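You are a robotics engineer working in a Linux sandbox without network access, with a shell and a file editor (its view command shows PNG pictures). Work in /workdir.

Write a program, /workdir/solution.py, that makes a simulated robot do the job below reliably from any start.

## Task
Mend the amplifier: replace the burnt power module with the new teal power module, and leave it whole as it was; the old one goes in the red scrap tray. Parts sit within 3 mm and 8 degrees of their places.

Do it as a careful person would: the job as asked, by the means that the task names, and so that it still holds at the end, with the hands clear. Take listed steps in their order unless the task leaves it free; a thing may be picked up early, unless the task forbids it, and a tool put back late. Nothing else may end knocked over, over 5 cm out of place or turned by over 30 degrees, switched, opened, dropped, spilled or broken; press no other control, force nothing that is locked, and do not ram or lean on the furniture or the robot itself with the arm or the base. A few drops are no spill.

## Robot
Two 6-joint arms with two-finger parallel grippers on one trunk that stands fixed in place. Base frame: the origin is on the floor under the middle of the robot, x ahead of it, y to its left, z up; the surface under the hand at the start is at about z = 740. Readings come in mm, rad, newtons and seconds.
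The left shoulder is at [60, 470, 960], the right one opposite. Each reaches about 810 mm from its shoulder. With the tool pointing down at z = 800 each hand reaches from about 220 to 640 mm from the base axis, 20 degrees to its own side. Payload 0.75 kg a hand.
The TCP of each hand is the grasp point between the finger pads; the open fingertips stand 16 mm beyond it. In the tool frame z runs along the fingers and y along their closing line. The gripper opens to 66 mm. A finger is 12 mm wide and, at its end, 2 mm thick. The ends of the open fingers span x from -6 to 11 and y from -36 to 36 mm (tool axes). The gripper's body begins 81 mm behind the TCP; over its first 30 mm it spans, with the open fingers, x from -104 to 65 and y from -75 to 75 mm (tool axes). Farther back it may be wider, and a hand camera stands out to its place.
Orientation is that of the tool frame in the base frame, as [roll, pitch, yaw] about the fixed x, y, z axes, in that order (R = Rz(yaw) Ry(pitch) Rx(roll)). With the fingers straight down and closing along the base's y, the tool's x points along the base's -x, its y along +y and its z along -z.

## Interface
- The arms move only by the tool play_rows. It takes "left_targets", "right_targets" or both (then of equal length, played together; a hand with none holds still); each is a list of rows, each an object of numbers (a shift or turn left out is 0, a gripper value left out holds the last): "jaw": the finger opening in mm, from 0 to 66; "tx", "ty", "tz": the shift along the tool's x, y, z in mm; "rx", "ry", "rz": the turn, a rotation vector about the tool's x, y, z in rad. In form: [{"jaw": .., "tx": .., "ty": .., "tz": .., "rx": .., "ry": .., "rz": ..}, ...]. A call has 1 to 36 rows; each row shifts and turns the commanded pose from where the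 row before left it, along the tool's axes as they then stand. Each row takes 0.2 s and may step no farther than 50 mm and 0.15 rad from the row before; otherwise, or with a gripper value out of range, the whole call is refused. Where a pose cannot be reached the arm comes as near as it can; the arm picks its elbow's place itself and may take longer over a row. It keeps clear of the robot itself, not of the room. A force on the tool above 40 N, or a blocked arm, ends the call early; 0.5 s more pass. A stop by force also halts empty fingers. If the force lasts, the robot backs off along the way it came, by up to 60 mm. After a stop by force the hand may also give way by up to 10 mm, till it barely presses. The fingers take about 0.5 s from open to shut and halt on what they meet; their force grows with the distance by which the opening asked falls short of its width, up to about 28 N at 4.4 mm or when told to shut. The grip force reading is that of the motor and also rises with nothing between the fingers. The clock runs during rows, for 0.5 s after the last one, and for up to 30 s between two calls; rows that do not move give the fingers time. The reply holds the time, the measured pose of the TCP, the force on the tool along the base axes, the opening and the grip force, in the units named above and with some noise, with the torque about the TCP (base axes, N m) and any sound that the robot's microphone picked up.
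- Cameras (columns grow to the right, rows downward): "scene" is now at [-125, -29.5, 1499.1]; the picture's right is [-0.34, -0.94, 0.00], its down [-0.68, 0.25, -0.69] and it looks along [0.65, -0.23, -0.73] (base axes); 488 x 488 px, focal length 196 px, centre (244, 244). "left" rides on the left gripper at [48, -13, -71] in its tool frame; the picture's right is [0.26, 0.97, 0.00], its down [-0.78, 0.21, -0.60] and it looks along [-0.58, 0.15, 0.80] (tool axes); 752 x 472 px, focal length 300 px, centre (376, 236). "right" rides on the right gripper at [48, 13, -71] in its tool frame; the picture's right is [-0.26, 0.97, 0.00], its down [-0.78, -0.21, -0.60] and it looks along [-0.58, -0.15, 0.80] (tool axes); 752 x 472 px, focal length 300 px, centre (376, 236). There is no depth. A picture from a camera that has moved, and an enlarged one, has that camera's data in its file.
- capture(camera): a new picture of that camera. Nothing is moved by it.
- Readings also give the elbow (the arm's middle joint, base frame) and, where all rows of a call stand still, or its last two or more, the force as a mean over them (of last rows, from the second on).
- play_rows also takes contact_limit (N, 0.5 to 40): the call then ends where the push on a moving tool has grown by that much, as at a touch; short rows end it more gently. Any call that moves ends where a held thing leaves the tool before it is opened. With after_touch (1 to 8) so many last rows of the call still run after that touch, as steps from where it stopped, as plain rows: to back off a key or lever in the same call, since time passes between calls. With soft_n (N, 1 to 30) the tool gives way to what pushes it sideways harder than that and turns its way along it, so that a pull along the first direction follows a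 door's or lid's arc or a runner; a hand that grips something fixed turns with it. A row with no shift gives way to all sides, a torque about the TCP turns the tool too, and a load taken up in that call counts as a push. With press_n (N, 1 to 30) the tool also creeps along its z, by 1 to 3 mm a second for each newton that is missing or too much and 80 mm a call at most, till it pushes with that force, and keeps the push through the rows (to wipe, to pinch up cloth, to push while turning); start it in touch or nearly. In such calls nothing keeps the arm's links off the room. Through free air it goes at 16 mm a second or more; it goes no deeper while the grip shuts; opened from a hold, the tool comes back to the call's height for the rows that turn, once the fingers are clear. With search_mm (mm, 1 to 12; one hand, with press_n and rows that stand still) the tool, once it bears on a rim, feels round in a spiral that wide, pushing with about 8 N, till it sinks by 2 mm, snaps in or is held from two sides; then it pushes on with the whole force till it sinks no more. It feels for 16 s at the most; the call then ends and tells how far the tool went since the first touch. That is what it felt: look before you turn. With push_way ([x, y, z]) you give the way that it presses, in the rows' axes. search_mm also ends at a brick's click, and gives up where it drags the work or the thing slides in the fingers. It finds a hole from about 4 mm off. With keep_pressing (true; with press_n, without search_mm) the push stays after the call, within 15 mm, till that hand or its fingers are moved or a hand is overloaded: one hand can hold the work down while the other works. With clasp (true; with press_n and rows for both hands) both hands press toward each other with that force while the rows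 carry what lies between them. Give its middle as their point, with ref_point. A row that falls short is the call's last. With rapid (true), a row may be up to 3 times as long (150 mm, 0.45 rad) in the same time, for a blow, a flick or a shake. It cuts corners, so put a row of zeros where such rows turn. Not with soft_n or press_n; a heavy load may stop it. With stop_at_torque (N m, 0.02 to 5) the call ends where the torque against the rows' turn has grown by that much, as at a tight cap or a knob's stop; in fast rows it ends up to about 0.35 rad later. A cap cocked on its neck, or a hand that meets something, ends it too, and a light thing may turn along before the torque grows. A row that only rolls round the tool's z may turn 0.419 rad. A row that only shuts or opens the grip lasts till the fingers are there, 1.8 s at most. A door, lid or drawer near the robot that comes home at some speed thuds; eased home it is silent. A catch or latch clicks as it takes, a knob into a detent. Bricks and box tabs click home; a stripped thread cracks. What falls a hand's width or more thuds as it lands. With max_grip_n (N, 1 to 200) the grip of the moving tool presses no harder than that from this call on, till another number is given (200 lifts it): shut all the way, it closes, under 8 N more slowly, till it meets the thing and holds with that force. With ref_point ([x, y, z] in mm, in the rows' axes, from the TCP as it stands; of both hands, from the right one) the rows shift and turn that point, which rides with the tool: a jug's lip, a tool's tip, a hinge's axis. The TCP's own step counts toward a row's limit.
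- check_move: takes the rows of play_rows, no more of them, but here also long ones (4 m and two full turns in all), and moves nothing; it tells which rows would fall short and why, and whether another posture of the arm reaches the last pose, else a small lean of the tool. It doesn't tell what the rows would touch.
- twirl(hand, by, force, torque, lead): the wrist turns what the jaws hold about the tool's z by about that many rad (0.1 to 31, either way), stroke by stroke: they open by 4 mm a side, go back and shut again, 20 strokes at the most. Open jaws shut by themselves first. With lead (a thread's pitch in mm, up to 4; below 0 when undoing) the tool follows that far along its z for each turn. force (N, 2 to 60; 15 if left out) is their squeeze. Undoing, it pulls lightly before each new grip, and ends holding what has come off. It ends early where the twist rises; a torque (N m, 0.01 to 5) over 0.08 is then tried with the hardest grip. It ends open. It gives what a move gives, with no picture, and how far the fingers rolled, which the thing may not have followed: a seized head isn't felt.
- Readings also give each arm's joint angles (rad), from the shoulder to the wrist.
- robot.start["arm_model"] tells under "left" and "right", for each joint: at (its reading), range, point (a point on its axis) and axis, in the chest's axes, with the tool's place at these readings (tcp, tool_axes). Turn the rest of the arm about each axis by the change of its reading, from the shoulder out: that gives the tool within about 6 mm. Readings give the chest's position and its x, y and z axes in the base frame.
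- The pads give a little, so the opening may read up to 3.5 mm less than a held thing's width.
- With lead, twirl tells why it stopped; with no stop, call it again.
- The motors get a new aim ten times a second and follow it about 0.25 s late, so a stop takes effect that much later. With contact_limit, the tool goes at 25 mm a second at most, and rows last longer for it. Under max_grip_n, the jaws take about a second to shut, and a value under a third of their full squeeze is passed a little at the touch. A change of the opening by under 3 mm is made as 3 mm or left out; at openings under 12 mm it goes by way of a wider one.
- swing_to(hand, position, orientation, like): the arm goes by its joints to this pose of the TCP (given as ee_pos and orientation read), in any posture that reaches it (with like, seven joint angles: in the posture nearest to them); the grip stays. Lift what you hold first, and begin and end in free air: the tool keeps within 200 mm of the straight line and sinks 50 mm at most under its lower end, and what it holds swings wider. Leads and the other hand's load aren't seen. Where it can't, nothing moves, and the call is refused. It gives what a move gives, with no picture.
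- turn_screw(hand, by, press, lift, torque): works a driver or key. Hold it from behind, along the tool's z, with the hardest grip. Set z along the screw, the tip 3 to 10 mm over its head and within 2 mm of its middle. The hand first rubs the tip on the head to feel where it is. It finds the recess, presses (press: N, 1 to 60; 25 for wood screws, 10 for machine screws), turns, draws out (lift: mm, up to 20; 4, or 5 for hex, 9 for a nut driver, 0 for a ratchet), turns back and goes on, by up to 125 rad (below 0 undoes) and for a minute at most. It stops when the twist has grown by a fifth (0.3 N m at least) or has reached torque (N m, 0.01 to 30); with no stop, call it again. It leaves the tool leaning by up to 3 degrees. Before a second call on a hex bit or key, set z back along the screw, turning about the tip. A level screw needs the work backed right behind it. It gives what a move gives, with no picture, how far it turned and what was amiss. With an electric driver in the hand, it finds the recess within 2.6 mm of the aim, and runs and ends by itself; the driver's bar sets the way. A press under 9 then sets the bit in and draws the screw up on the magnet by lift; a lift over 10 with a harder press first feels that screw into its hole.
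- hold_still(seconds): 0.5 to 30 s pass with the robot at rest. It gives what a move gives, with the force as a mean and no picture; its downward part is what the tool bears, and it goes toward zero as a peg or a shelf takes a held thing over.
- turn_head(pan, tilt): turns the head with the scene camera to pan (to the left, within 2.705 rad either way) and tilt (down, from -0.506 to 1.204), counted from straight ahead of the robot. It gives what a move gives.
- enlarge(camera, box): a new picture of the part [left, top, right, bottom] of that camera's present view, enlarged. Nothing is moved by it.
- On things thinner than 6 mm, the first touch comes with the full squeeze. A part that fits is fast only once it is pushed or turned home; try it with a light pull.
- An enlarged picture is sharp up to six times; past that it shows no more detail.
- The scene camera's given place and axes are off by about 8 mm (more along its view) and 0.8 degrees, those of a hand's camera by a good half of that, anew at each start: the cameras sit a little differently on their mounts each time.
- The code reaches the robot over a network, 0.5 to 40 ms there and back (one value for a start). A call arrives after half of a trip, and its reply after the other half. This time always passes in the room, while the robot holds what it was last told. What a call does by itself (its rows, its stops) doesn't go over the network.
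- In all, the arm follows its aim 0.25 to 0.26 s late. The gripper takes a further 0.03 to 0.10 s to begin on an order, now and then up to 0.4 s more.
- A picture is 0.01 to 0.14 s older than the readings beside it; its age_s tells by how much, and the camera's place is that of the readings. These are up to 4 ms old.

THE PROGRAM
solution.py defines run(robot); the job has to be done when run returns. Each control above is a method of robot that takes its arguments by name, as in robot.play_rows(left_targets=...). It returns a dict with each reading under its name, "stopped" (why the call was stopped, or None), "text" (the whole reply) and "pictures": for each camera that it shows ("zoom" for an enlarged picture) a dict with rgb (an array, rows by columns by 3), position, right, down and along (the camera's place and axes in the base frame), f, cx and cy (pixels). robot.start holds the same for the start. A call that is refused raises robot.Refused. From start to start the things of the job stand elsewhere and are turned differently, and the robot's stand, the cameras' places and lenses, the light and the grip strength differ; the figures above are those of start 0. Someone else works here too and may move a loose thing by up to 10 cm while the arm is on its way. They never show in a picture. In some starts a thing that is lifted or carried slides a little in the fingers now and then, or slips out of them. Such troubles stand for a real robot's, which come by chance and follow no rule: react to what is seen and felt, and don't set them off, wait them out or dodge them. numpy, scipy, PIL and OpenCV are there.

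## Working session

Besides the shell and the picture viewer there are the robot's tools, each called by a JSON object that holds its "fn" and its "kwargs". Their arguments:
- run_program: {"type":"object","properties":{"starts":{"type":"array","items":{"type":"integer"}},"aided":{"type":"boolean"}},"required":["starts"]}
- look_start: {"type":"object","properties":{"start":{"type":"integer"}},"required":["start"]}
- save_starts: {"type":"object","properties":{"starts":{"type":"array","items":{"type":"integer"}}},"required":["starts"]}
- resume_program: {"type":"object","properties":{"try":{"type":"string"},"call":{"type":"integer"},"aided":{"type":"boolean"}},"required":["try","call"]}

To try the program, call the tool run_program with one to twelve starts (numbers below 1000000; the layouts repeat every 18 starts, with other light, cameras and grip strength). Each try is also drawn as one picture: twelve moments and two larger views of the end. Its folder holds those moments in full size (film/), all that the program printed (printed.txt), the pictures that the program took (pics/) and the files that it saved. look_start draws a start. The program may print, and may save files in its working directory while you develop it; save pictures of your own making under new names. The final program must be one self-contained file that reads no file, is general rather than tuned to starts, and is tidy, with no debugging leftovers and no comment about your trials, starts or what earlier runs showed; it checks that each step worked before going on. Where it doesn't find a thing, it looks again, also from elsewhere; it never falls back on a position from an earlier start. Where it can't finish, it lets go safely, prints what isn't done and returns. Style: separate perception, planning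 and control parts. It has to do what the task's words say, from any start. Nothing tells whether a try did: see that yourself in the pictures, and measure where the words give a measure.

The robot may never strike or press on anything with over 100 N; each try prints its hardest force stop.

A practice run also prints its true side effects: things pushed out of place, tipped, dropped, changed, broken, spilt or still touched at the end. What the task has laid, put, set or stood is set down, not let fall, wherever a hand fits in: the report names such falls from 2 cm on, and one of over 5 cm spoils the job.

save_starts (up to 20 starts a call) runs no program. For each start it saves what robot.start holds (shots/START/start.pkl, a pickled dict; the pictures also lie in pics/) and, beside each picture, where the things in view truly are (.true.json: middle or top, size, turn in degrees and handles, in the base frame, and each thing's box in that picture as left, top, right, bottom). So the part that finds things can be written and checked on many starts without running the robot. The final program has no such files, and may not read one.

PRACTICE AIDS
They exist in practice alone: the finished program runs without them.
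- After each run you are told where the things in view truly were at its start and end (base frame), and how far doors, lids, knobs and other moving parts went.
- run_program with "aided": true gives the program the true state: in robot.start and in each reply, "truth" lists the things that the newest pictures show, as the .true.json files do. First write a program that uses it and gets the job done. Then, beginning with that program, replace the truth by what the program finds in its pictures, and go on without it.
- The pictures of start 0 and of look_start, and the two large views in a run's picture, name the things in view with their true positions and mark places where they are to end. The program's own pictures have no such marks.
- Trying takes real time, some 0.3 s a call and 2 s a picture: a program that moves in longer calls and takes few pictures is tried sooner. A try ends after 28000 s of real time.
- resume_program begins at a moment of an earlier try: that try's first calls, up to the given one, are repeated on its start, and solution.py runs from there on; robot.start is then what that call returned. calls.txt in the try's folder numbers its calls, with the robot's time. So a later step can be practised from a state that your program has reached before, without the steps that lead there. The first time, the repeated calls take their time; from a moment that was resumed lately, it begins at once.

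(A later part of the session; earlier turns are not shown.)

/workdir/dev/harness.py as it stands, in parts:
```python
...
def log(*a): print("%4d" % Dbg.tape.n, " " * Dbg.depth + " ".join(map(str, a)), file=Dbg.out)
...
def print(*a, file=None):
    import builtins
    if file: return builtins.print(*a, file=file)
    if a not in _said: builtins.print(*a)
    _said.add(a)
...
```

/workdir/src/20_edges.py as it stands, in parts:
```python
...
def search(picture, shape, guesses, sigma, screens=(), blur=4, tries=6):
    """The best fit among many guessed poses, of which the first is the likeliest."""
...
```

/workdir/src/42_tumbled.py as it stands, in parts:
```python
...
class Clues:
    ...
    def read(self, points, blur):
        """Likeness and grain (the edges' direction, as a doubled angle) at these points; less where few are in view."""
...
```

```bash
cd /workdir && cat src/52_room.py src/54_plans.py
```

```text
# ---------------------------------------------------------------------------
# Planning: what stands where
# ---------------------------------------------------------------------------

FIXTURES = (((-500, -900, 0), (1200, 900, TABLE)),      # the table
            ((-500, -900, 0), (170, 900, 833)),         # the robot's platform
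            ((-500, -900, 0), (1200, -645, 1500)))      # the wall
GRIPPER = (((-30, -75, -111), (30, 75, -81)), ((-104, -26, -130), (65, 26, -81)),
           ((35, -32, -95), (65, 32, -60)), ((-45, -45, -220), (45, 45, -111)))
PARTS = (LID, SINK, OLD, NEW)


def wire(points, pitch):
    """Points along the edges of the convex body with these corners."""
    edges = {pair for face in ConvexHull(points).simplices for pair in itertools.combinations(sorted(face), 2)}
    out = np.vstack([np.linspace(points[a], points[b], int(np.linalg.norm(points[a] - points[b]) / pitch) + 2)
                     for a, b in edges])
    return out[np.unique(np.round(out / pitch * 2), axis=0, return_index=True)[1]]


@functools.lru_cache(maxsize=None)
def hand_points(opening):
    return np.vstack([wire(solid.points, 5) for solid in finger_solids(opening)] + [wire(corners(*box), 25) for box in GRIPPER])


@functools.lru_cache(maxsize=None)
def body_points(thing):
    return np.vstack([wire(corners(*box), 5) for box in thing.boxes])


def box_distance(points, low, high):
    out = np.maximum(low - points, points - high)
    return (np.linalg.norm(np.maximum(out, 0), axis=1) + np.minimum(out.max(1), 0)).min()


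class Room:
    """The last known poses of the things."""

    def __init__(self):
        self.poses = {}
        self.backdrops = []     # as (pose, box)

    def add_backdrop(self, first, last):
        """A board that leans back from the line between these two points of the table."""
        along = last - first
        at = flat(*first, TABLE, np.arctan2(-along[0], along[1])) @ pose(turn=(0, np.radians(18), 0))
        self.backdrops.append((at, ((0, -10, 0), (100, np.linalg.norm(along) + 10, 290))))

    def is_home(self, part, mm=4, degrees=6):
        return part in self.poses and is_near(self.poses[part], part.seated(self.poses[CASE]), mm, degrees)

    def is_aside(self, part):
        """Whether it lies level, outside the case and free of the other things."""
        at = self.poses[part]
        return tilt_of(at) < 0.08 and not self.is_in(part, CASE) and self.clearance(carry(at, body_points(part)), part, False) > 8

    def can_lie(self, part, at):
        """Whether in this pose it would neither hang in the air nor be sunk into something."""
        return -7 < self.clearance(carry(at, body_points(part)), part) < 10

    def is_in(self, thing, vessel):
        x, y, z = (inverse(self.poses[vessel]) @ self.poses[thing])[:3, 3]
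        return abs(x) < vessel.half[0] and abs(y) < vessel.half[1] and z < 15

    def update(self, thing, at):
        """Note a pose, as a level one if it is nearly so; what is fitted to the thing has moved with it."""
        at = level(at) if tilt_of(at) < 0.08 else at
        if thing is LID and tilt_of(at) == 0 and abs(at[2, 3] - LID.seated(self.poses[CASE])[2, 3]) < 3.5:
            self.update(CASE, at @ inverse(LID.seated(np.eye(4))))
        elif thing is CASE:
            self.poses.update({part: part.seated(at) for part in PARTS if self.is_home(part)})
        self.poses[thing] = at

    def clearance(self, points, but=None, fixtures=True):
        boxes = [(at, box) for thing, at in self.poses.items() if thing is not but for box in thing.boxes]
        if fixtures:
            boxes += [(np.eye(4), box) for box in FIXTURES] + self.backdrops
        return min(box_distance(carry(inverse(at), points), *box) for at, box in boxes)

    def skyline(self):
        return max([RIM] + [carry(at, thing.corners)[:, 2].max() for thing, at in self.poses.items()])


# ---------------------------------------------------------------------------
# Planning: routes, viewpoints, grasps and free places
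# ---------------------------------------------------------------------------

BACK = pose((0, 0, -35))    # from a grasp to where the hand stops to look
EASY = 20                   # the arm's ease that fine work needs
RIGHTING = 1.2              # the heat sink settles upright from a tilt under this
PAD = (2.8, 0, 9)           # the middle of the finger pads in the tool's frame


class Trouble(Exception):
    """A step did not work."""


@dataclasses.dataclass
class Grasp:
    tool: np.ndarray    # the tool's pose in the thing's frame
    width: float
    opening: float
    fits_case: bool     # whether the thing can be seated in this grasp
    rest: np.ndarray    # the thing's pose over a floor when it is set down, as near upright as the hand can turn it


def heading(tool):
    """The tool's turn about the vertical, counted from the middle of the right wrist's range."""
    return wrap(yaw_of(tool @ DOWN) - np.pi / 4)


def cruising(room, points, tool):
    """The pose, raised if need be till the hand and its load are well above all things."""
    return raised(tool, max(0.0, room.skyline() + 22 - carry(tool, points)[:, 2].min()))


def plan_route(room, chain, points, here, goal):
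    """Up, across and down; across in a lane nearer to the robot if need be. None if there is no free way.
    `points` outline the hand and its load."""
    move = gap(goal, here)
    if np.linalg.norm(move[:2]) < 12 and np.linalg.norm(move[3:]) < 0.2:
        return [goal]
    for extra, inward in sorted(itertools.product((0, 30, 60, 90), (0, 50, 100, 150, 200, 250)), key=sum):
        first, last = (raised(cruising(room, points, end), extra) for end in (here, goal))
        lane = max(first[0, 3], last[0, 3]) - inward
        enter, leave = (shifted(end, EX * min(0, lane - end[0, 3])) for end in (first, last))
        middle = min(twins(between(enter, leave, 2)[0]), key=lambda twin: abs(2 * heading(twin) - heading(first) - heading(last)))
        stops = [here, first, enter, middle, leave, last, goal]
        steps = [first] + [step for start, end in zip(stops[1:5], stops[2:6]) for step in between(start, end, 5)]
        clear = np.array([room.clearance(carry(step, points)) for step in steps])
        needed = np.minimum(np.clip(clear[-1], 1, 13), np.maximum.accumulate(clear)) - 1    # a tight start may be left
        if np.all(clear > needed) and clear[-1] > 0 and all(chain.solve(step, chain.at) is not None for step in steps):
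            return [end for start, end in zip(stops, stops[1:]) if not np.allclose(start, end)]
    return None


def is_workable(room, chain, points, tool, margin, but=None, ease=12):
    return (room.clearance(carry(tool, points), but) > margin
            and chain.ease(tool) > ease and chain.ease(raised(cruising(room, points, tool), 15)) > 10)


def plan_viewpoints(room, chain, points, at, back):
    """Tool poses from which the hand camera sees a place, `back` mm short of it."""
    for height, yaw in itertools.product((75, 130), (90, 45, 0, 135, -45)):
        tool = cruising(room, points, pointing_down(at[:3, 3] + EZ * height, yaw) @ pose((back, 0, 0)))
        if is_workable(room, chain, points, tool, 15):
            yield tool


def grasp_of(thing, hold, flip, lean, spare):
    """With the hand flipped and leaning by these degrees. From a lean of 45 to the opposite one is a quarter turn."""
    pads = pointing_down(EZ * hold.height, hold.yaw + flip, lean)
    tool = inverse(hold.lie) @ pads @ pose(np.negative(PAD))

    def turned(to):
        lie = pose(turn=pads[:3, 1] * np.radians(to - lean)) @ hold.lie
        points = carry(lie, thing.corners)
        return shifted(lie, -np.r_[points[:, :2].mean(0), points[:, 2].min()])

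    def is_righted(lie):
        return tilt_of(lie) < RIGHTING and carry(lie @ tool, hand_points(hold.width + spare))[:, 2].min() > 2

    rest = min(turned(lean), turned(-lean if abs(lean) == 45 else lean), key=lambda lie: round(tilt_of(lie)))
    if thing is SINK:
        rest = next(filter(is_righted, (rest, turned(45), turned(-45), turned(-70))), rest)
    return Grasp(tool, hold.width, hold.width + spare, fits_case=hold is thing.holds[0] and abs(lean) <= 15, rest=rest)


@functools.lru_cache(maxsize=None)
def grasps_of(thing):
    """All grasps of a thing, each with a cost. What is to be fitted has to be turned upright if it has toppled."""
    costs = []
    for hold, flip, lean, spare in itertools.product(thing.holds, (0, 180), (0, 15, -15, 30, -30, 45, -45), (14, 8)):
        grasp = grasp_of(thing, hold, flip, lean, spare)
        cost = abs(lean) / 2 + 3 * (14 - spare) + 20 * (hold.width < 30) + (0 if thing.is_module else flip)
        costs.append((cost + 100 * tilt_of(grasp.rest) * (thing is not OLD), grasp))
    return costs


def plan_seat(room, chain, thing, grasp):
    """The thing's pose in the case's frame if it can be seated in this grasp, else None.
    Lid and heat sink go back the way round they were."""
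    case = room.poses[CASE]
    seats = twins(thing.seated(np.eye(4)))[:1 + thing.is_module] * grasp.fits_case
    for seat in sorted(seats, key=lambda seat: abs(heading(case @ seat @ grasp.tool))):
        if is_workable(room, chain, hand_points(grasp.opening), case @ seat @ grasp.tool, 1, thing, EASY):
            return seat
    return None


def can_take(room, chain, thing, at, grasp, margin=2.3, ease=EASY):
    ends = at @ grasp.tool, at @ grasp.tool @ BACK
    return (tilt_of(at @ grasp.tool @ DOWN) < 0.9
            and all(is_workable(room, chain, hand_points(grasp.opening), end, margin, thing, ease) for end in ends))


def plan_grasps(room, chain, thing):
    """Grasps of a thing where it lies, the best first; those in which it can be seated come before the others."""
    at = room.poses[thing]

    def cost(option):
        tool = at @ option[1].tool
        return option[0] + np.degrees(tilt_of(tool @ DOWN)) + abs(np.degrees(heading(tool))) / 10

    options = [grasp for _, grasp in sorted(grasps_of(thing), key=cost)]
    direct = [grasp for grasp in options if plan_seat(room, chain, thing, grasp) is not None]
    for grasps, margin, ease in ((direct, 2.3, EASY), (direct, 2.3, 15), (options, 2.3, EASY), (options, 0.5, 12)):
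        yield from (grasp for grasp in grasps if can_take(room, chain, thing, at, grasp, margin, ease))


def plan_drag(room, chain, thing):
    """For a thing that is hemmed in: the shut fingertips on top of it, and a shift to where it can be taken."""
    at, outline = room.poses[thing], body_points(thing)
    points = carry(at, thing.corners)
    top = points[points[:, 2] > points[:, 2].max() - 3].mean(0)
    for distance, angle in itertools.product((20, 35, 50), np.radians(range(0, 360, 30))):
        shift = distance * np.array([np.cos(angle), np.sin(angle), 0])
        if (all(room.clearance(carry(shifted(at, shift * k + 4 * EZ), outline), thing) > -2 for k in (0.5, 1))
                and any(can_take(room, chain, thing, shifted(at, shift), grasp, 1, 12) for _, grasp in grasps_of(thing))):
            for tool in (pointing_down(top + 16 * EZ, yaw) for yaw in (90, 45, 0, 135)):
                if all(is_workable(room, chain, hand_points(0), shifted(tool, shift * k), 1, thing) for k in (0, 1)):
                    return tool, shift
    raise Trouble(f"{thing.name} is hemmed in")


def resting_on(floor, grasp):
    """The pose of a held thing on a place, the way round in which it is easier to set down."""
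    return min((twin @ grasp.rest for twin in twins(floor)), key=lambda at: abs(heading(at @ grasp.tool)))


def plan_parking(room, chain, thing, grasp, grid, bare):
    """Poses for a held thing; first those from which the next grasp seats it, or turns it further upright."""
    places = [resting_on(floor, grasp) for floor in itertools.islice(free_places(room, chain, thing, grid, bare), 300)]
    if tilt_of(grasp.rest) < RIGHTING:
        sequels = [sequel for _, sequel in grasps_of(thing) if plan_seat(room, chain, thing, sequel) is not None]
    else:
        sequels = [sequel for _, sequel in grasps_of(thing) if tilt_of(sequel.rest) < tilt_of(grasp.rest) - 1]
    yield from (at for at in places if any(can_take(room, chain, thing, at, sequel, ease=EASY + 3) for sequel in sequels))
    yield from places


def free_places(room, chain, thing, grid, bare):
    """Places for a thing on bare mat, away from the amplifier; the roomiest first."""
    bare = cv2.distanceTransform(np.pad(bare, 1).astype(np.uint8), cv2.DIST_L2, 5)[1:-1, 1:-1] * CELL
    reach = np.linalg.norm(grid[..., :2] - chain.points[1][:2], axis=-1)
    away = np.linalg.norm(grid[..., :2] - room.poses[CASE][:2, 3], axis=-1)
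    options = []
    for yaw, half in ((0, thing.half), (-np.pi / 2, thing.half[::-1])):
        footprint = np.ones([2 * int(side / CELL) + 1 for side in half], np.uint8)
        spare = cv2.erode(bare.astype(np.float32), footprint, borderValue=0)
        merit = np.minimum(spare, 55) - np.abs(reach - 380) / 12 - away / 60
        allowed = (spare > 12) & (reach > 260) & (away > 150 + max(half))
        options += [(merit[i, j], flat(*grid[i, j], yaw))
                    for i, j in np.argwhere(allowed[::4, ::4]) * 4]
    options.sort(key=lambda option: -option[0])
    outline = body_points(thing) + EZ * thing.height
    return (floor for _, floor in options if room.clearance(carry(floor, outline), fixtures=False) > 12)
```

```bash
cd /workdir && cat src/70_hand.py
```

```text
# ---------------------------------------------------------------------------
# Control: a hand with its camera and its load
# ---------------------------------------------------------------------------

class Hand:
    def __init__(self, robot, side, room):
        self.arm = Arm(robot, side)
        self.eye = Eye(robot, self.arm)
        self.chain, self.room = self.arm.chain, room
        self.held = self.grasp = self.origin = None     # the held thing, how it is held and where it was taken
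        self.grip = np.eye(4)       # the held thing's pose in the tool's frame

    @property
    def load(self):
        """The held thing's pose in the room."""
        return self.arm.tool @ self.grip

    @property
    def points(self):
        points = hand_points(round(self.arm.opening))
        return np.vstack([points, carry(self.grip, wire(self.held.corners, 20))]) if self.held else points

    def travel(self, goal):
        route = plan_route(self.room, self.chain, self.points, self.arm.tool, goal)
        if route is None:
            raise Trouble("there is no free way for the hand")
        self.arm.glide(*route)

    def can_go(self, first, *then, opening=None):
        points = self.points if opening is None else hand_points(opening)
        route = plan_route(self.room, self.chain, points, self.arm.tool, first)
        return route is not None and self.arm.can_follow([*route, *then])

    def choose_grasp(self, thing):
        at = self.room.poses[thing]
        for grasp in plan_grasps(self.room, self.chain, thing):
            if self.can_go(at @ grasp.tool @ BACK, at @ grasp.tool, opening=grasp.opening):
                return grasp
        raise Trouble(f"the fingers cannot get at {thing.name}")

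    def first_reachable(self, places):
        """The first of these poses in which the held thing can be set down."""
        for at in places:
            tool = at @ inverse(self.grip)
            points = hand_points(self.grasp.opening)
            if (all(is_workable(self.room, self.chain, points, end, 2) for end in (raised(tool, 4), tool @ BACK))
                    and self.can_go(raised(tool, 25), tool)):
                return at
        raise Trouble(f"there is no place within reach for {self.held.name}")

    def look(self, thing, at=None):
        """A view in which all else that is known hides the thing; a close one if its pose is given."""
        view = self.eye.look(None if at is None else carry(at, 1.4 * thing.corners + np.sign(thing.corners) * 8))
        view.hide(self.room.poses, but=thing)
        if self.held and self.held is not thing:
            view.hide({self.held: self.load})
        return view

    def calibrate_camera(self):
        views = []
        for opening in (30, 66):
            self.arm.jaws(opening)
            views.append((self.eye.look().picture, self.arm.opening))
        return self.eye.fit_mount(views)

    def calibrate_joints(self, thing, at, stations):
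        """Look at a thing of known height from these poses in its frame; gives its pose."""
        sightings, height = [], at[2, 3]
        self.arm.offsets = np.zeros(6)
        for station in stations:
            if is_workable(self.room, self.chain, self.points, at @ station, 10):
                self.travel(at @ station)
                seen = self.look(thing).spot(thing, at, slack=spread(4, 1) if sightings else spread(12, 2.5))
                if seen is not None:
                    sightings.append((self.arm.angles, inverse(self.arm.tool) @ seen))
                    self.arm.offsets, at, miss = fit_offsets(self.chain, sightings, height)
        if len(sightings) < 3 or miss > 4:
            self.arm.offsets = np.zeros(6)
            raise Trouble(f"{thing.name} was not seen at one place from several sides")
        return at

    def confirm(self, thing, mm=10, degrees=12, slack=None):
        """Take a close look at a thing that should be where it was."""
        was = self.room.poses[thing]
        at = self.look(thing, was).spot(thing, was, 0, slack)
        if at is not None:
            self.room.update(thing, at)
        if at is None or not is_near(at, was, mm, degrees):
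            raise Trouble(f"{thing.name} is no longer seen where it was")
        return self.room.poses[thing]

    @property
    def is_holding(self):
        return self.held is not None and self.arm.opening > self.grasp.width - 6

    @property
    def is_losing_grip(self):
        return (self.grip @ self.grasp.tool)[2, 3] > 12

    def check_grip(self):
        """See how the held thing sits in the fingers; it may have slid towards their tips."""
        if not self.is_holding:
            raise Trouble(f"{self.held.name} has left the fingers")
        axes = np.abs(self.grip[:3, :3]).T
        play = spread(axes @ (2, 0.5, 2), axes @ (1, 4, 1))
        view, fits = self.look(self.held, self.load), []
        for slide in (0, 5, 10, 15):
            guess = self.arm.tool @ pose((0, 0, slide)) @ self.grip
            fits.append(view.locate(self.held, guess, play, 2 * play + spread(1, 1)))
            if fits[-1].share > CERTAIN:
                break
        fit = max(fits, key=lambda fit: fit.share)
        if fit.share < SURE:
            raise Trouble(f"{self.held.name} is not seen in the fingers")
        self.grip = inverse(self.arm.tool) @ fit.pose

    def close_on(self, thing, grasp):
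        self.arm.jaws(grasp.opening)
        self.travel(self.room.poses[thing] @ grasp.tool @ BACK)
        goal = self.confirm(thing) @ grasp.tool
        self.arm.settle(goal @ BACK, FAIR)
        self.arm.glide(goal, pace=10)
        self.arm.settle(goal)
        at = self.confirm(thing, 5, 8)
        self.arm.settle(at @ grasp.tool)
        self.grasp, self.grip = grasp, inverse(self.arm.tool) @ at
        self.arm.jaws(0)
        if not -4.5 < self.arm.opening - grasp.width < 2:
            raise Trouble(f"the fingers did not close on {thing.name}")
        self.held, self.origin = thing, self.room.poses.pop(thing)

    def drag(self, start, shift):
        """Slide a thing along under the shut fingertips."""
        self.arm.jaws(0)
        self.travel(raised(start, 20))
        self.arm.settle(raised(start, 20), FAIR)
        self.arm.glide(raised(start, 5), pace=6)
        for share in (0, 0, *np.linspace(0, 1, 9)):
            self.arm.lean(shifted(start, shift * share - EZ * 3), -5)
        self.arm.glide(raised(self.arm.tool, 25), pace=10)

    def unplug(self, limit=24):
        """Pull harder by degrees till the held thing comes loose."""
        start = self.arm.tool
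        self.arm.sounds.clear()
        for force in range(3, limit + 1, 3):
            self.arm.lean(start, force)
            if self.arm.heard("pop") or self.arm.tool[2, 3] > start[2, 3] + 8:
                return
        self.give_up("does not come loose")

    def lift(self, start):
        goal = cruising(self.room, self.points, raised(start, 40))
        self.arm.glide(raised(start, 25), goal, pace=10)
        if self.arm.tool[2, 3] < goal[2, 3] - 18:
            self.give_up("brings something heavy up with it")
        self.check_grip()

    def lower_onto(self, at):
        goal = at @ inverse(self.grip)
        self.arm.settle(raised(goal, 20), FAIR)
        self.arm.glide(raised(goal, 5), pace=6)
        for force in (2, 5, 8):
            self.arm.lean(goal, -force)
        if self.load[2, 3] > at[2, 3] + 9:
            raise Trouble(f"something lies under {self.held.name}")
        self.let_go()

    def set_down(self):
        """Lower the load right where it is till it rests on something, and let go."""
        start, drop = self.arm.tool, 0
        while start[2, 3] - self.arm.tool[2, 3] > drop - 5.5:
            drop += 3
            self.arm.lean(raised(start, -drop), -2)
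        self.let_go()

    def give_up(self, why):
        trouble = Trouble(f"{self.held.name} {why}")
        self.set_down()
        raise trouble

    def push_home(self, seat):
        """Feed the held thing down into its seat: steer till it has entered, and press harder while
        it does not move. Tells whether it went in."""
        self.arm.sounds.clear()
        force, steer, height = 1, np.zeros(3), self.load[2, 3] - seat[2, 3]
        while force < (32 if height < self.held.entry - 3 else 20):
            self.arm.lean(shifted(seat, steer + EZ * max(height - 3, 0)) @ inverse(self.grip), -force)
            if self.arm.heard("snap"):
                return True
            off = (self.load - seat)[:3, 3]
            force, height = force + 3 * (height - off[2] < 0.8), off[2]
            if height > self.held.entry - 3:
                steer[:2] = np.clip(steer[:2] - 0.7 * off[:2], -3, 3)
        return force >= 32

    def let_go(self):
        self.arm.relax()
        self.room.poses[self.held], self.held = self.load, None
        self.back_off()

    def back_off(self):
        self.arm.jaws(self.grasp.opening)
        self.grasp = None
        self.arm.glide(self.arm.tool @ BACK, pace=12)
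```

```bash
cd /workdir && cat src/35_things.py src/60_arm.py
```

```text
TABLE, RIM = 740.0, 800.0       # heights of the table and of the open case
PALE = (0.18, 0.17, 0.09)       # the tint of white and grey things


def tipped(axis, degrees, middle=-6.7):
    """A thing turned about a point of its z axis; by default, the middle of a module's body."""
    return flat(0, 0, middle) @ pose(turn=axis * np.radians(degrees)) @ flat(0, 0, -middle)


@dataclasses.dataclass(frozen=True, eq=False)
class Hold:
    """Where fingers from above can take a thing that lies in a certain way."""
    yaw: float              # 90 closes across the thing, 0 along it
    width: float
    height: float           # of the finger pads
    lie: np.ndarray = dataclasses.field(default_factory=pose)


@dataclasses.dataclass(frozen=True, eq=False)
class Thing:
    """What a thing looks like and how it is handled. Its x runs across it, its y along it."""
    name: str
    shape: Shape
    half: tuple             # of its outline from above
    height: float           # of its origin above what it stands on
    boxes: tuple            # its body, as (low, high) corners
    tints: tuple = ()       # log(red / green) and log(blue / green) less the mat's, and their spread
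    fallen: Shape = None    # how a module looks from the side or from below
    seat: tuple = None      # where its origin belongs in the case
    entry: float = 0.0      # how far above that it first meets its seat
    holds: tuple = ()       # the first is the one in which it is seated

    def solids(self):
        return [block(np.add(low, 0.6), np.subtract(high, 0.6)) for low, high in self.boxes]

    def corners(self):
        return np.vstack([corners(*box) for box in self.boxes])

    @property
    def is_module(self):
        return self.fallen is not None

    @property
    def levels(self):
        """The heights at which its origin is looked for: on the table and at its seat."""
        heights = [TABLE + self.height] + ([RIM + self.seat[2]] if self.seat else [])
        return heights if np.ptp(heights) > 20 else heights[:1]

    def shape_from(self, eye):
        """The shape that it shows to a camera at this place in its frame."""
        return self.fallen if self.is_module and unit(eye)[2] < 0.35 else self.shape

    def seated(self, case, above=0.0):
        return case @ flat(*np.add(self.seat, EZ * above))


def open_box(half_x, half_y, depth, wall, floor):
    low, high = np.array([-half_x, -half_y, -depth]), np.array([half_x, half_y, 0])
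    return ((low, (half_x, half_y, floor - depth)), (low, (wall - half_x, half_y, 0)), (low, (half_x, wall - half_y, 0)),
            ((half_x - wall, -half_y, -depth), high), ((-half_x, half_y - wall, -depth), high))


MODULE = dict(half=(16, 22), height=20.3, boxes=(BODY, PLUG), seat=(0, -28, -27.4), entry=8, holds=(
    Hold(90, 32, -6), Hold(0, 44, -6),
    *(Hold(*how, tipped(EY, 180)) for how in ((0, 44, 0), (90, 32, 0), (0, 24, 8.5))),
    *(Hold(*how, tipped(EY, side)) for how in ((0, 44, -6), (90, 13, 7)) for side in (90, -90)),
    *(Hold(90, 32, -6, tipped(EX, side)) for side in (90, -90))))
NEW = Thing("the new module", new_module_shape(), tints=(PALE, (-0.8, 0.15, 0.4)), fallen=fallen_module_shape(TEAL), **MODULE)
OLD = Thing("the burnt module", old_module_shape(), tints=(PALE, (0.42, -0.02, 0.2)), fallen=fallen_module_shape(ANY), **MODULE)
SINK = Thing("the heat sink", sink_shape(), (20, 38), 0, (((-20, -38, 0), (20, 38, 4)), ((-20, -23, 0), (20, 23, 20))),
             ((*PALE[:2], 0.2),), seat=(0, -28, -27.6), entry=10,
             holds=(Hold(90, 40, 12.5), Hold(0, 46, 15), *(Hold(0, 46, 24, tipped(EY, side, 14)) for side in (90, -90)),
                    *(Hold(90, 40, 27, tipped(EX, side, 12)) for side in (90, -90)),
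                    *(Hold(90, 40, 5, tipped(EX, 180, 5) @ flat(0, end, 0)) for end in (15, -15))))
LID = Thing("the lid", lid_shape(), (60, 88), 8.4, (((-60, -88, -8.4), (60, 88, 0)), ((-7, -36, 0), (7, 36, 24))),
            ((0.05, 0.32, 0.1),), seat=(0, 0, 2.0), entry=6, holds=(Hold(90, 14, 12.5),))
CASE = Thing("the amplifier", case_shape(), (60, 88), 60, (
    *open_box(60, 88, 60, 3, 10),
    ((-42, 30, -50), (42, 77, -19)), ((-73, -80, -45), (-60, 80, -15)),                     # transformer, knobs
    ((-3, -62, -50), (3, -56, -28)), ((-3, 0, -50), (3, 6, -28)), ((-7, -43, -50), (7, -13, -40))))     # posts, socket
TRAY_DEPTH = 22
TRAY = Thing("the scrap tray", tray_shape(), (50, 60), 26, open_box(50, 60, 26, 5, 4), ((1.3, 0, 0.4),))
CARRIER = Thing("the carrier", carrier_shape(), (28, 35), 12, (((-28, -35, -12), (28, 35, 0)),), (PALE,))
# ---------------------------------------------------------------------------
# Control: one arm
# ---------------------------------------------------------------------------

SHOULDER = 1
SLACK = np.radians([0.08, 0, 0.15, 0.08, 0.08, 0.1])         # how far a moving joint trails its aim
SHOULDER_LAG = {1: np.radians([0.05, -0.4]), -1: np.radians([-1.5, -2.8])}   # likewise, near and far
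SAG = np.radians([0, 0, -0.45, 0, 0.05, 0])
NEAR_AND_FAR = (290, 560)
STIFFNESS = np.array([200, 260, 330, 80, 100, 30]) * 1e3     # N mm / rad
FINE = spread((0.5, 0.5, 2.0), (0.7, 0.7, 0.4))              # how near a hand has to get to its goal
FAIR = spread((1.5, 1.5, 3), 1.0)


def rows_through(poses):
    """The rows that lead from the first of these poses through the others."""
    return [dict(zip(("tx", "ty", "tz", "rx", "ry", "rz"), six(inverse(here) @ there).tolist()))
            for here, there in zip(poses, poses[1:])]


class Arm:
    """Moves a hand along straight lines. The joints are soft and stick, so each is aimed beyond
    its goal by the lag that it has shown when moving that way."""

    def __init__(self, robot, side):
        self.robot, self.side = robot, side
        self.chain = Chain(robot.start["arm_model"][side], np.round(robot.start["chest position"]))
        self.offsets = np.zeros(6)      # true joint angles less the read ones
        self.way = np.ones(6)
        self.trim = {1: np.zeros(6), -1: np.zeros(6)}
        self.sounds = []
        self._note(robot.start)
        self.aim = self.angles.copy()

    def _note(self, reply):
        def reading(name):
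            return np.array(reply[f"{self.side}_{name}"], float)

        self.read_pose = pose(reading("ee_pos"), Rotation.from_euler("xyz", reading("orientation")).as_rotvec())
        self.angles = reading("joint angles")[self.chain.moving]
        self.angles = self.angles_at(self.read_pose)
        self.opening, self.force = float(reading("gripper_width")), reading("contact_force")
        self.stopped = reply["stopped"] or next((key for key in reply if "out of reach" in key), None)
        if reply.get("heard"):
            self.sounds.append(str(reply["heard"]))

    def angles_at(self, read_pose):
        angles = self.chain.solve(read_pose, self.angles)
        return self.angles if angles is None else angles

    @property
    def tool(self):
        return self.chain.forward(self.angles + self.offsets)[0]

    def _usual_lag(self, angles):
        reach = np.linalg.norm((self.chain.forward(angles)[0][:3, 3] - self.chain.points[SHOULDER])[:2])
        lag = SLACK * self.way + SAG
        lag[SHOULDER] = np.interp(reach, NEAR_AND_FAR, SHOULDER_LAG[self.way[SHOULDER]])
        return lag

    def _aim_for(self, angles, before):
        change = angles - before
        self.way = np.where(np.abs(change) > 5e-4, np.sign(change), self.way)
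        return angles + self._usual_lag(angles) + self.trim[self.way[SHOULDER]]

    def _learn(self, gain):
        seen = np.clip(self.aim - self.angles - self._usual_lag(self.angles), -0.04, 0.04)
        change = gain * (seen - self.trim[self.way[SHOULDER]])
        self.trim[self.way[SHOULDER]] += change
        self.trim[-self.way[SHOULDER]] += np.where(np.arange(6) == SHOULDER, 0, change)

    def _send(self, aims, rest=0):
        """Play these joint aims, one a row."""
        poses = [self.chain.forward(self.aim)[0]]
        for there in (self.chain.forward(aim)[0] for aim in aims):
            size = gap(there, poses[-1])
            poses += between(poses[-1], there, int(max(np.linalg.norm(size[:3]) / 48, np.linalg.norm(size[3:]) / 0.145)) + 1)
        rows = rows_through(poses) + [{}] * rest
        for first in range(0, len(rows), 36):
            self._note(self.robot.play_rows(**{f"{self.side}_targets": rows[first:first + 36]}))
            if self.stopped:
                self.aim = self.angles.copy()
                raise Trouble(self.stopped)
        self.aim = aims[-1]

    def can_follow(self, goals):
        """Asks the robot whether the hand gets through these poses, and a little nearer to its body than the last."""
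        aims = [self.chain.solve(goal, self.chain.at) for goal in (*goals, shifted(goals[-1], (-3, 0, -4)))]
        if any(aim is None for aim in aims):
            return False
        poses = [self.chain.forward(aim)[0] for aim in (self.aim, *(aims - self.offsets))]
        return "fall short" not in self.robot.check_move(**{f"{self.side}_targets": rows_through(poses)})["text"]

    def anchor(self):
        """Make the commanded pose a known one; the hand has to be in free air."""
        goal = self.chain.forward(self.aim)[0]
        like = np.zeros(7)
        like[self.chain.moving] = self.aim
        with contextlib.suppress(self.robot.Refused):
            self._note(self.robot.swing_to(
                hand=self.side, position=goal[:3, 3].tolist(), like=like.tolist(),
                orientation=Rotation.from_matrix(goal[:3, :3]).as_euler("xyz").tolist()))

    def glide(self, *goals, pace=30, free=True):
        """Go through these poses along straight lines, by `pace` mm a row."""
        aims, here, angles = [], self.tool, self.angles
        for goal in goals:
            size = gap(goal, here)
            count = int(max(np.linalg.norm(size[:3]), np.linalg.norm(size[3:]) * 250) / pace) + 1
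            for step in between(here, goal, count):
                ahead = self.chain.solve(step, angles + self.offsets)
                if ahead is None:
                    raise Trouble("a pose is out of the arm's reach")
                aims.append(self._aim_for(ahead - self.offsets, angles))
                angles = ahead - self.offsets
            here = goal
        self._send(aims, rest=1)
        if free:
            self._learn(0.7)

    def nudge(self, goal, within=FINE, free=True):
        """One small correction, which spares the shoulder a change of direction where it can."""
        tool, jacobian = self.chain.forward(self.angles + self.offsets)
        miss, jacobian = gap(goal, tool) / within, jacobian / within[:, None]
        change = np.linalg.solve(jacobian, miss)
        if change[SHOULDER] * self.way[SHOULDER] < 0:
            jacobian[:, SHOULDER] = 0
            without = np.linalg.lstsq(jacobian, miss, rcond=None)[0]
            if np.abs(miss - jacobian @ without).max() < 0.8:
                change = without
        self._send([self._aim_for(self.angles + change, self.angles)], rest=1)
        if free:
            self._learn(0.45)

    def settle(self, goal, within=FINE, tries=8):
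        """Correct till the hand is at the goal; tells whether it got there."""
        for _ in range(tries):
            if self.is_at(goal, within):
                return True
            self.nudge(goal, within)
        return self.is_at(goal, within)

    def lean(self, goal, force):
        """Aim at the goal and add a force straight up (down, if below 0) on what stops the hand."""
        tool, jacobian = self.chain.forward(self.angles + self.offsets)
        angles = self.angles + np.linalg.solve(jacobian, gap(goal, tool))
        heading = np.linalg.solve(jacobian, np.r_[EZ * 10 * np.sign(force), 0, 0, 0])
        self._send([self._aim_for(angles, angles - heading) + jacobian[2] * force / STIFFNESS], rest=1)

    def relax(self):
        """Stop pushing: the shoulder's friction then holds the hand where it is."""
        aims = [self._aim_for(self.angles, self.angles - way * 0.01 * np.eye(6)[SHOULDER]) for way in (-1, 1)]
        self._send([np.mean(aims, 0) - SLACK * self.way])

    def is_at(self, goal, within):
        return bool(np.all(np.abs(gap(goal, self.tool)) < within))

    def heard(self, sound):
        return any(sound in words for words in self.sounds)

    def jaws(self, opening):
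        self._note(self.robot.play_rows(**{f"{self.side}_targets": [{"jaw": float(opening)}]}))
```

```bash
cd /workdir && cat dev/x9.py dev/x3.py dev/S.sh dev/L.sh; tail -60 runs/050_189/log.txt | cut -c1-220
```

```text
# dev only: open the fingers just over the seat, on the way out and on the way in
_DONE = set()
def _drop(self, tag, lo, hi):
    seed = int(abs(self.arm.robot.start["left_ee_pos"][0] * 10))
    key = (self.held, tag)
    if key in _DONE or key not in _WANT: return
    _DONE.add(key)
    rng = np.random.default_rng([seed, len(tag), PARTS.index(self.held)])
    self.arm.glide(raised(self.arm.tool, self.held.seated(self.room.poses[CASE])[2, 3] + rng.uniform(lo, hi) - self.load[2, 3]), pace=10)
    log("DROP", self.held.name, tag, _p(self.load)); print("DROP", self.held.name, tag)
    self.arm.jaws(self.grasp.width + 6); self.arm.jaws(self.grasp.width + 6); self.arm.glide(raised(self.arm.tool, 35)); self.arm.jaws(0)
    raise Trouble("dropped")
_lift, _push = Hand.lift, Hand.push_home
def _l(self, start):
    if is_near(self.origin, self.held.seated(self.room.poses[CASE]), 4, 6): _drop(self, "out", 10, 30)
    return _lift(self, start)
def _ph(self, seat):
    if self.load[2, 3] > seat[2, 3] + 8: _drop(self, "in", 13, 25)
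    return _push(self, seat)
Hand.lift, Hand.push_home = _l, _ph
_WANT = {(LID, "out"), (SINK, "out"), (OLD, "out"), (NEW, "in"), (SINK, "in"), (LID, "in")}
# dev only: open the fingers somewhere on the way, to practise the recovery
import os
_DROPS = {}
_travel = Hand.travel
def _drop_travel(self, goal):
    seed = int(abs(self.arm.robot.start["left_ee_pos"][0] * 10))
    if self.held and _DROPS.get(self.held, 0) < _WANT.get(self.held, 0) and tilt_of(self.load) < 0.3 and self.grasp.fits_case:
        k = _DROPS[self.held] = _DROPS.get(self.held, 0) + 1
        rng = np.random.default_rng([seed, k, PARTS.index(self.held)])
        route = [self.arm.tool] + plan_route(self.room, self.chain, self.points, self.arm.tool, goal)
        steps = [s for a, b in zip(route, route[1:]) for s in between(a, b, int(np.linalg.norm((a - b)[:3, 3]) / 15) + 1)]
        self.arm.glide(*steps[:rng.integers(1, len(steps) + 1)], pace=60)
        self.arm.jaws(self.grasp.width + 6); self.arm.jaws(self.grasp.width + 6); self.arm.glide(raised(self.arm.tool, 25)); self.arm.jaws(0)
        log("DROP", self.held.name, _p(self.load)); print("DROP", self.held.name, k)
        raise Trouble("dropped")
    return _travel(self, goal)
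Hand.travel = _drop_travel
_WANT = {LID: 1}
#!/bin/bash
# short story of a try: S.sh RUN from [to]
awk -v a=$2 -v b=${3:-9999} '$1>=a && $1<=b' /workdir/runs/$1/log.txt | grep "!!\|DROP\|spot \(new\|burnt\|heat\|lid\)\|close_on\|lower_onto\|set_down\| grip \|push_home\|persist\|Trace\|Error" | sed 's/  */ /g; s/close_on //' | cut -c1-${W:-140}
#!/bin/bash
# L.sh run from to [grep -v pattern]
awk -v a=$2 -v b=$3 '$1>=a && $1<=b' /workdir/runs/$1/log.txt | grep -v -E "${4:-r glide|jaws|let_go|back_off}" | sed -E 's/ F \[[^]]*\] w [0-9.]+//; s/ +/ /g' | cut -c1-135tail: cannot open 'runs/050_189/log.txt' for reading: No such file or directory
```

```bash
cd /workdir && ls runs | tail -30; ls runs/050_* | head -30
```

```text
045_start187
045_start188
045_start189
045_start190
045_start191
045_start192
046_start181
046_start182
046_start183
046_start184
046_start186
046_start187
046_start188
046_start189
046_start190
046_start192
047_start181
047_start182
047_start183
047_start184
047_start186
047_start189
048_start182
049_start182
050_start181
050_start182
050_start183
050_start184
050_start186
050_start189
runs/050_start181:
calls.txt
film
film.png
log.txt
pics
printed.txt
solution.py
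tape.pkl

runs/050_start182:
calls.txt
film
film.png
log.txt
pics
printed.txt
solution.py
tape.pkl

runs/050_start183:
calls.txt
film
film.png
log.txt
pics
printed.txt
solution.py
tape.pkl
```

```bash
cd /workdir && tail -70 runs/050_start189/log.txt | sed -E 's/ +/ /g' | cut -c1-200; cat dev/harness.py
```

```text
 477 seat lid [0.0 0.0 2.0 y0.0 t0.0]
 478 r glide [342.8 -25.9 861.6 y90.6 t0.5] miss 2.3 1.2 0.9 0.4 -0.2 0.4 F [-10 -16 -2] w 13.5
 479 r glide [344.5 -23.6 858.7 y91.1 t0.1] miss 0.6 -1.1 -1.3 -0.1 -0.0 -0.1 F [-4 -5 2] w 13.5
 479 r settle [344.5 -23.6 858.7 y91.1 t0.1] miss 0.6 -1.1 -1.3 -0.1 -0.0 -0.1 F [-4 -5 2] w 13.5 True
 480 grip 0.1 -0.1 -8.2 0.0 -0.1 -0.1 load [344.6 -26.4 829.0 y1.0 t0.1] true(355 -29 838 y0 t0)
 481 r glide [346.7 -22.8 847.6 y91.2 t0.2] miss -1.6 -1.9 -2.1 -0.2 0.2 -0.2 F [1 2 4] w 13.5
 483 r settle [345.4 -25.1 844.4 y90.9 t0.5] miss -0.3 0.3 1.1 0.4 -0.3 0.0 F [-6 -8 0] w 13.5 True
 484 grip 0.0 -0.1 -8.1 0.0 -0.1 -0.1 load [345.3 -28.2 814.8 y0.9 t0.5] true(356 -31 823 y0 t1)
 484 r settle [345.4 -25.1 844.4 y90.9 t0.5] miss -0.3 0.4 0.1 0.4 -0.3 0.0 F [-6 -8 0] w 13.5 True
 484 press_in lid [345.2 -27.6 801.9 y0.9 t0.0]
 484 push_home [345.2 -27.6 801.9 y0.9 t0.0]
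 485 r glide [345.1 -27.0 849.4 y91.0 t0.8] miss 0.3 1.9 3.3 0.2 -0.2 -0.0 F [ 2 5 -8] w 13.5
 485 DROP the lid in [344.9 -30.2 819.8 y0.9 t0.8]
 486 r jaws [345.9 -27.0 852.1 y91.1 t0.6] miss F [ 3 4 -6] w 20.5
 487 r jaws [346.0 -26.8 852.4 y91.1 t0.5] miss F [ 3 5 -5] w 20.5
 488 r glide [346.1 -26.5 888.5 y91.1 t0.6] miss -0.1 -0.2 -1.1 0.2 -0.1 0.0 F [ 1 0 -7] w 20.5
 489 r jaws [346.5 -26.7 890.0 y91.2 t0.5] miss F [ 5 8 -5] w 0.0
 489 !! push_home Trouble('dropped')
 489 recover
 489 end_brace
 489 back_off
 490 r jaws [346.5 -26.5 890.4 y91.2 t0.5] miss F [ 3 4 -4] w 28.1
 491 r glide [346.9 -27.0 925.3 y91.1 t0.5] miss -0.4 0.8 0.1 -0.0 0.2 0.0 F [ 1 0 -7] w 28.1
 492 r glide [347.0 -27.0 926.0 y91.1 t0.4] miss -0.1 -0.0 -0.7 -0.1 -0.0 0.0 F [ 1 0 -6] w 28.1
 494 r jaws [347.0 -26.7 926.9 y91.1 t0.3] miss F [ 5 8 -4] w 66.0
 494 fit lid
 494 observe lid
 496 r glide [309.6 -68.1 880.5 y45.0 t0.4] miss -1.3 0.0 -3.5 -0.3 0.2 0.0 F [ 9 14 -2] w 66.0
 497 spot lid [345.3 -31.6 805.0 y0.7 t2.0] (0.93, 341) 1 true(356 -34 813 y0 t2)
 498 grasp[0.0 2.8 21.5 y90.0 t0.0] w14 o28 True
 498 close_on lid grasp[0.0 2.8 21.5 y90.0 t0.0] w14 o28 True
 499 r jaws [309.4 -67.7 880.7 y45.0 t0.4] miss F [ 7 12 -2] w 28.1
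 500 r glide [342.9 -28.5 863.0 y90.7 t0.2] miss 2.4 -0.3 -1.5 0.1 -0.1 -0.0 F [ -8 -12 2] w 28.1
 501 spot lid [344.9 -31.6 805.0 y0.6 t2.0] (0.84, 198) 1 true(356 -34 813 y0 t2)
 502 r settle [344.1 -29.0 861.4 y90.8 t0.2] miss 0.8 0.2 0.1 0.1 -0.1 -0.1 F [ -9 -13 1] w 28.1 True
 503 r glide [346.9 -26.3 829.6 y90.9 t0.8] miss -2.0 -2.5 -3.1 -0.6 0.6 -0.2 F [1 3 4] w 28.1
 508 r settle [345.4 -28.5 826.5 y90.6 t0.0] miss -0.5 -0.3 -0.0 0.0 0.0 0.1 F [ -7 -11 1] w 28.1 True
 509 spot lid [344.9 -31.5 804.9 y0.7 t1.8] (0.84, 174) 1 true(356 -34 813 y0 t2)
 511 r settle [345.1 -28.9 826.1 y90.7 t0.3] miss -0.2 0.1 0.3 0.2 -0.1 0.0 F [-4 -7 1] w 28.1 True
 512 r jaws [344.9 -29.6 826.3 y90.7 t0.4] miss F [3 3 7] w 13.5
 512 press_in lid [344.9 -31.5 804.9 y0.7 t0.0]
 512 push_home [344.9 -31.5 804.9 y0.7 t0.0]
 513 r lean -1 [345.0 -29.5 826.2 y90.7 t0.4] miss 0.1 0.6 -0.0 0.1 -0.1 -0.0 F [ 6 6 11] w 13.5
 514 r lean -4 [345.0 -29.4 826.2 y90.7 t0.3] miss 0.1 0.5 -0.0 -0.0 -0.1 -0.0 F [ 3 2 11] w 13.5
 515 r lean -7 [345.1 -29.3 826.0 y90.7 t0.3] miss 0.0 0.4 0.1 -0.0 -0.0 0.0 F [ 3 4 14] w 13.5
 516 r lean -10 [345.1 -29.3 826.0 y90.7 t0.2] miss 0.0 0.4 0.1 -0.1 -0.0 0.0 F [ 4 4 16] w 13.5
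 517 r lean -13 [345.1 -29.2 825.9 y90.7 t0.1] miss -0.0 0.3 0.2 -0.1 0.1 0.0 F [ 0 -2 17] w 13.5
 518 r lean -16 [345.0 -29.2 825.9 y90.7 t0.1] miss 0.1 0.3 0.2 -0.1 0.1 0.0 F [-4 -8 17] w 13.5
 519 r lean -19 [345.1 -29.0 825.5 y90.7 t0.3] miss -0.0 0.1 0.6 0.0 0.0 0.1 F [-5 -9 19] w 13.5
 520 r lean -22 [344.9 -29.3 824.0 y90.7 t0.3] miss 0.2 0.4 2.1 0.1 0.0 0.1 F [ -6 -10 20] w 11.9
 521 r lean -22 [344.9 -29.3 824.0 y90.7 t0.4] miss 0.2 0.4 2.2 0.1 -0.1 0.1 F [-5 -8 20] w 11.9
 522 r lean -25 [345.0 -29.2 823.8 y90.7 t0.3] miss 0.1 0.3 2.3 0.1 0.0 0.0 F [ 6 6 29] w 11.9
 523 r lean -28 [345.0 -29.2 823.8 y90.7 t0.3] miss 0.1 0.3 2.3 0.1 0.0 0.0 F [ 6 8 31] w 11.9
 524 r lean -31 [344.9 -29.2 823.7 y90.7 t0.3] miss 0.2 0.3 2.4 0.1 0.0 0.0 F [ 2 0 31] w 11.9
 524 let_go
 525 back_off
 526 r jaws [344.8 -28.6 824.4 y90.6 t0.0] miss F [-2 -3 -2] w 27.7
 527 r glide [343.6 -28.8 855.4 y90.7 t0.3] miss 1.2 0.2 4.0 0.2 -0.2 -0.0 F [ 0 1 -6] w 27.7
 527 fit lid
 527 observe lid
 529 r glide [307.2 -68.2 881.6 y45.1 t0.3] miss -0.5 -1.5 -1.7 -0.3 0.1 -0.1 F [ 8 14 -1] w 27.7
 530 spot lid [345.5 -30.4 805.4 y0.7 t1.7] (1.0, 219) 1 true(356 -33 814 y0 t2)
 530 persist draw the hands back
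 530 withdraw
 530 recover
 530 end_brace
 531 r glide [307.0 -68.4 881.7 y45.1 t0.3] miss 0.2 0.2 -0.1 0.0 0.0 0.0 F [ 5 8 -4] w 27.7
 533 r jaws [306.5 -68.1 882.3 y45.0 t0.4] miss F [ 9 13 -2] w 65.7
 534 r glide [301.1 -480.9 922.1 y0.1 t0.4] miss -1.1 0.9 -2.1 0.0 0.4 -0.1 F [ 7 0 -4] w 65.7
 534 cpu 64.608500264


# ======================= development harness (not part of the program) =======================
import os, sys, pickle, time, traceback
np.set_printoptions(precision=1, suppress=True, linewidth=220, floatmode="fixed")
class Tape:
    """Records all replies; can replay the first calls of an earlier try."""
    def __init__(s, robot, source=None, upto=10**9):
        s.robot, s.n, s.tape, s.source, s.upto, s.truth = robot, 0, [], source, upto, {}
        s.Refused = robot.Refused if robot else type("Refused", (Exception,), {})
        if source: s.old = pickle.load(open(source + "/tape.pkl", "rb"))
        s.start = s.dress(s.old[0], 0) if source else robot.start
        s.keep("start", {}, s.start)
    def dress(s, rec, n):
        r = dict(rec[2]); r["pictures"] = {k: {**v, "rgb": cv2.imdecode(v["png"], 1)} for k, v in r.get("pictures", {}).items()}; return r
    def keep(s, name, kw, r):
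        q = dict(r); q["pictures"] = {k: {**{a: b for a, b in v.items() if a != "rgb"}, "png": v["png"] if "png" in v else cv2.imencode(".png", np.ascontiguousarray(v["rgb"]))[1]} for k, v in (r.get("pictures") or {}).items()}
        s.tape.append((name, kw, q))
        for t in r.get("truth") or []:
            if "centre" in t: s.truth[t["name"]] = (s.n, t)
    def __getattr__(s, name):
        def call(**kw):
            s.n += 1
            if s.source and s.n <= s.upto:
                if s.n >= len(s.old): raise SystemExit("end of tape")
                if s.old[s.n][0] != name: raise SystemExit(f"tape differs at {s.n}: {s.old[s.n][0]} / {name}")
                if "refused" in s.old[s.n][2]: s.tape.append(s.old[s.n]); raise s.Refused(s.old[s.n][2]["refused"])
                r = s.dress(s.old[s.n], s.n)
            else:
                try: r = getattr(s.robot, name)(**kw)
                except s.Refused as e:
                    s.tape.append((name, kw, {"refused": str(e)})); raise
            s.keep(name, kw, r); return r
        return call
TRUE = {"the lid": "amplifier lid", "the amplifier": "amplifier", "the new module": "teal power module", "the burnt module": "burnt power module",
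        "the heat sink": "heat sink", "the scrap tray": "red scrap tray", "the carrier": "module carrier"}
def _p(T): return "[%.1f %.1f %.1f y%.1f t%.1f]" % (*T[:3, 3], np.degrees(yaw_of(T)), np.degrees(tilt_of(T)))
def _t(T): return _p(T @ DOWN)
def _d(v): v = np.array(v); v[3:] = np.degrees(v[3:]); return " ".join("%.1f" % x for x in v)
def _f(v):
    if isinstance(v, Thing): return v.name[4:]
    if isinstance(v, np.ndarray) and v.shape == (4, 4): return _p(v) if v[2, 2] > 0 else "T" + _t(v)
    if isinstance(v, Grasp): return f"grasp{_t(v.tool)} w{v.width} o{v.opening} {v.fits_case}"
    if isinstance(v, (int, float, bool, str, np.floating, np.bool_, type(None))): return str(v)
    return "."
class Dbg: depth = 0; out = None; tape = None; job = None; hook = None
def log(*a): print("%4d" % Dbg.tape.n, " " * Dbg.depth + " ".join(map(str, a)), file=Dbg.out)
def _wrap(owner, name, after=None, enter=True):
    fn = owner[name] if isinstance(owner, dict) else getattr(owner, name)
    def w(*a, **k):
        if enter: log(name, *[x for x in map(_f, a) if x != "."]); Dbg.depth += 1
        try: r = fn(*a, **k)
        except Exception as e:
            if not getattr(e, "told", 0): log("!!", name, repr(e)[:300]); e.told = 1
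            raise
        finally: Dbg.depth -= enter
        if after: after(r, *a, **k)
        return r
    if isinstance(owner, dict): owner[name] = w
    else: setattr(owner, name, w)
def _arm(tag):
    def after(r, arm, goal=None, *a, **k):
        goal = a[-1] if tag == "glide" and a else goal
        log(arm.side[0], tag, *([a[0]] if tag == "lean" else []), _t(arm.tool), "miss", _d(gap(goal, arm.tool)) if isinstance(goal, np.ndarray) else "", "F", arm.force.round().astype(int), "w", arm.opening, *([r] if r is not None else []), *(arm.sounds[-1:] if tag == "lean" else []))
    return after
def _truth(thing):
    n, t = Dbg.tape.truth.get(TRUE[thing.name], (None, None))
    return "" if t is None or n != Dbg.tape.n else "true(%.0f %.0f %.0f y%.0f t%.0f)" % (*t["centre"], wrap(t["yaw"] + 90, 180), t["tilt"])
_said = set()
def print(*a, file=None):
    import builtins
    if file: return builtins.print(*a, file=file)
    if a not in _said: builtins.print(*a)
    _said.add(a)
def install():
    for n in ("glide", "settle", "lean", "jaws"): _wrap(Arm, n, _arm(n), False)
    for n, v in list(vars(Job).items()):
        if callable(v) and n not in ("__init__", "run", "guesses", "measure", "varied"): _wrap(Job, n)
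    for n, v in list(vars(Hand).items()):
        if callable(v) and n not in ("__init__", "look", "travel", "check_grip", "confirm", "first_reachable", "can_go", "choose_grasp"): _wrap(Hand, n)
    _wrap(Hand, "check_grip", lambda r, h: log("grip", _d(six(h.grasp.tool @ h.grip)), "load", _p(h.load), _truth(h.held)), False)
    _wrap(Hand, "confirm", None, False)
    def loc(r, v, thing, *a, **k): v.best = max(getattr(v, "best", (0, 0)), (round(r.share, 2), r.count)); v.fits = getattr(v, "fits", []) + [(thing, r)]
    _wrap(View, "locate", loc, False)
    def spot(r, v, thing, *a, **k):
        log("spot", _f(thing), _f(r), v.best, len(v.fits), _truth(thing)); v.best = (0, 0)
        if Dbg.hook: Dbg.hook(v, thing, r)
    _wrap(View, "best_fit", lambda r, *a, **k: spot(r.pose if r else None, *a, **k), False)
    g = globals()
    _wrap(g, "confirmed_pose", lambda r, t, v, f: log("spot", _f(t), "AGREED", _f(r), [(_f(a), round(float(s), 2)) for a, s in f[:1]]), False)
    _wrap(Room, "can_lie", lambda r, room, t, at: r or sys._getframe(2).f_code.co_name != "measure" or log("spot", _f(t), "CANNOT LIE", room.clearance(carry(at, body_points(t)), t)), False)
    _wrap(Hand, "choose_grasp", lambda r, *a: log(_f(r)), False)
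    _wrap(Arm, "can_follow", lambda r, a, g: r or log("cannot follow", _f(g[-1])), False)
    _wrap(g, "fit_offsets", lambda r, *a: log("offsets", np.degrees(r[0]), _p(r[1]), "miss %.1f" % r[2]), False)
_run = run
def run(robot, source=None, upto=10**9, out="log.txt"):
    source, upto = (source, upto) if source else globals().get("RESUME", (None, 0))
    Dbg.out = open(out, "w", buffering=1); Dbg.tape = Tape(robot, source, upto); install()
    try:
        Dbg.job = Job(Dbg.tape); Dbg.job.run()
    except Exception:
        log(traceback.format_exc()); print(traceback.format_exc()[-400:])
    finally:
        if robot: pickle.dump(Dbg.tape.tape, open("tape.pkl", "wb"))
        log("cpu", time.process_time())
```

```bash
cd /workdir && cat > dev/t90.py <<'E'
import glob,re,collections
out=collections.defaultdict(list)
for f in sorted(glob.glob('runs/0[345]*/log.txt')):
    L=open(f).read().splitlines()
    for i,l in enumerate(L):
        m=re.search(r'(press_in|seat) (lid|heat sink|new module)',l)
        if m: part=m.group(2)
        m=re.search(r'push_home \[([-\d. ]+) y',l)
        if m:
            seat=[float(x) for x in m.group(1).split()]
            j=i+1; last=None
            while j<len(L) and ' lean ' in L[j]: last=L[j]; j+=1
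            if not last: continue
            force=int(re.search(r'lean (-?\d+)',last).group(1)); snap='snap' in last
            nxt=None
            for k in range(j,min(j+25,len(L))):
                if 'close_on' in L[k] or 'unplug' in L[k]: break
                m=re.search(r'spot '+part+r' \[([-\d. ]+) y([-\d.]+) t([\d.]+)\].*?(true.*)?$',L[k])
                if m: nxt=([float(x) for x in m.group(1).split()],float(m.group(3)),m.group(4)); break
            out[part].append((f[5:-8],force,snap,seat,nxt))
import numpy as np
for p,v in out.items():
    print(p,len(v),'nosnap',sum(not x[2] for x in v))
    d=np.array([[*np.subtract(x[4][0],x[3]),x[4][1]] for x in v if x[2] and x[4]])
    print(' snapped: pct',np.percentile(d,[0,2,50,98,100],axis=0).round(1).T.tolist())
    print(' forces',collections.Counter(x[1] for x in v if x[2]))
    for x in v:
        if not x[2]: print('  ',x[0],x[1],x[4] and (np.subtract(x[4][0],x[3]).round(1),x[4][1:]))
E
python3 dev/t90.py
```

```text
Traceback (most recent call last):
  File "/workdir/dev/t90.py", line 14, in <module>
    force=int(re.search(r'lean (-?\d+)',last).group(1)); snap='snap' in last
              ^^^^^^^^^^^^^^^^^^^^^^^^^^^^^^^^^^^^^
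AttributeError: 'NoneType' object has no attribute 'group'
```

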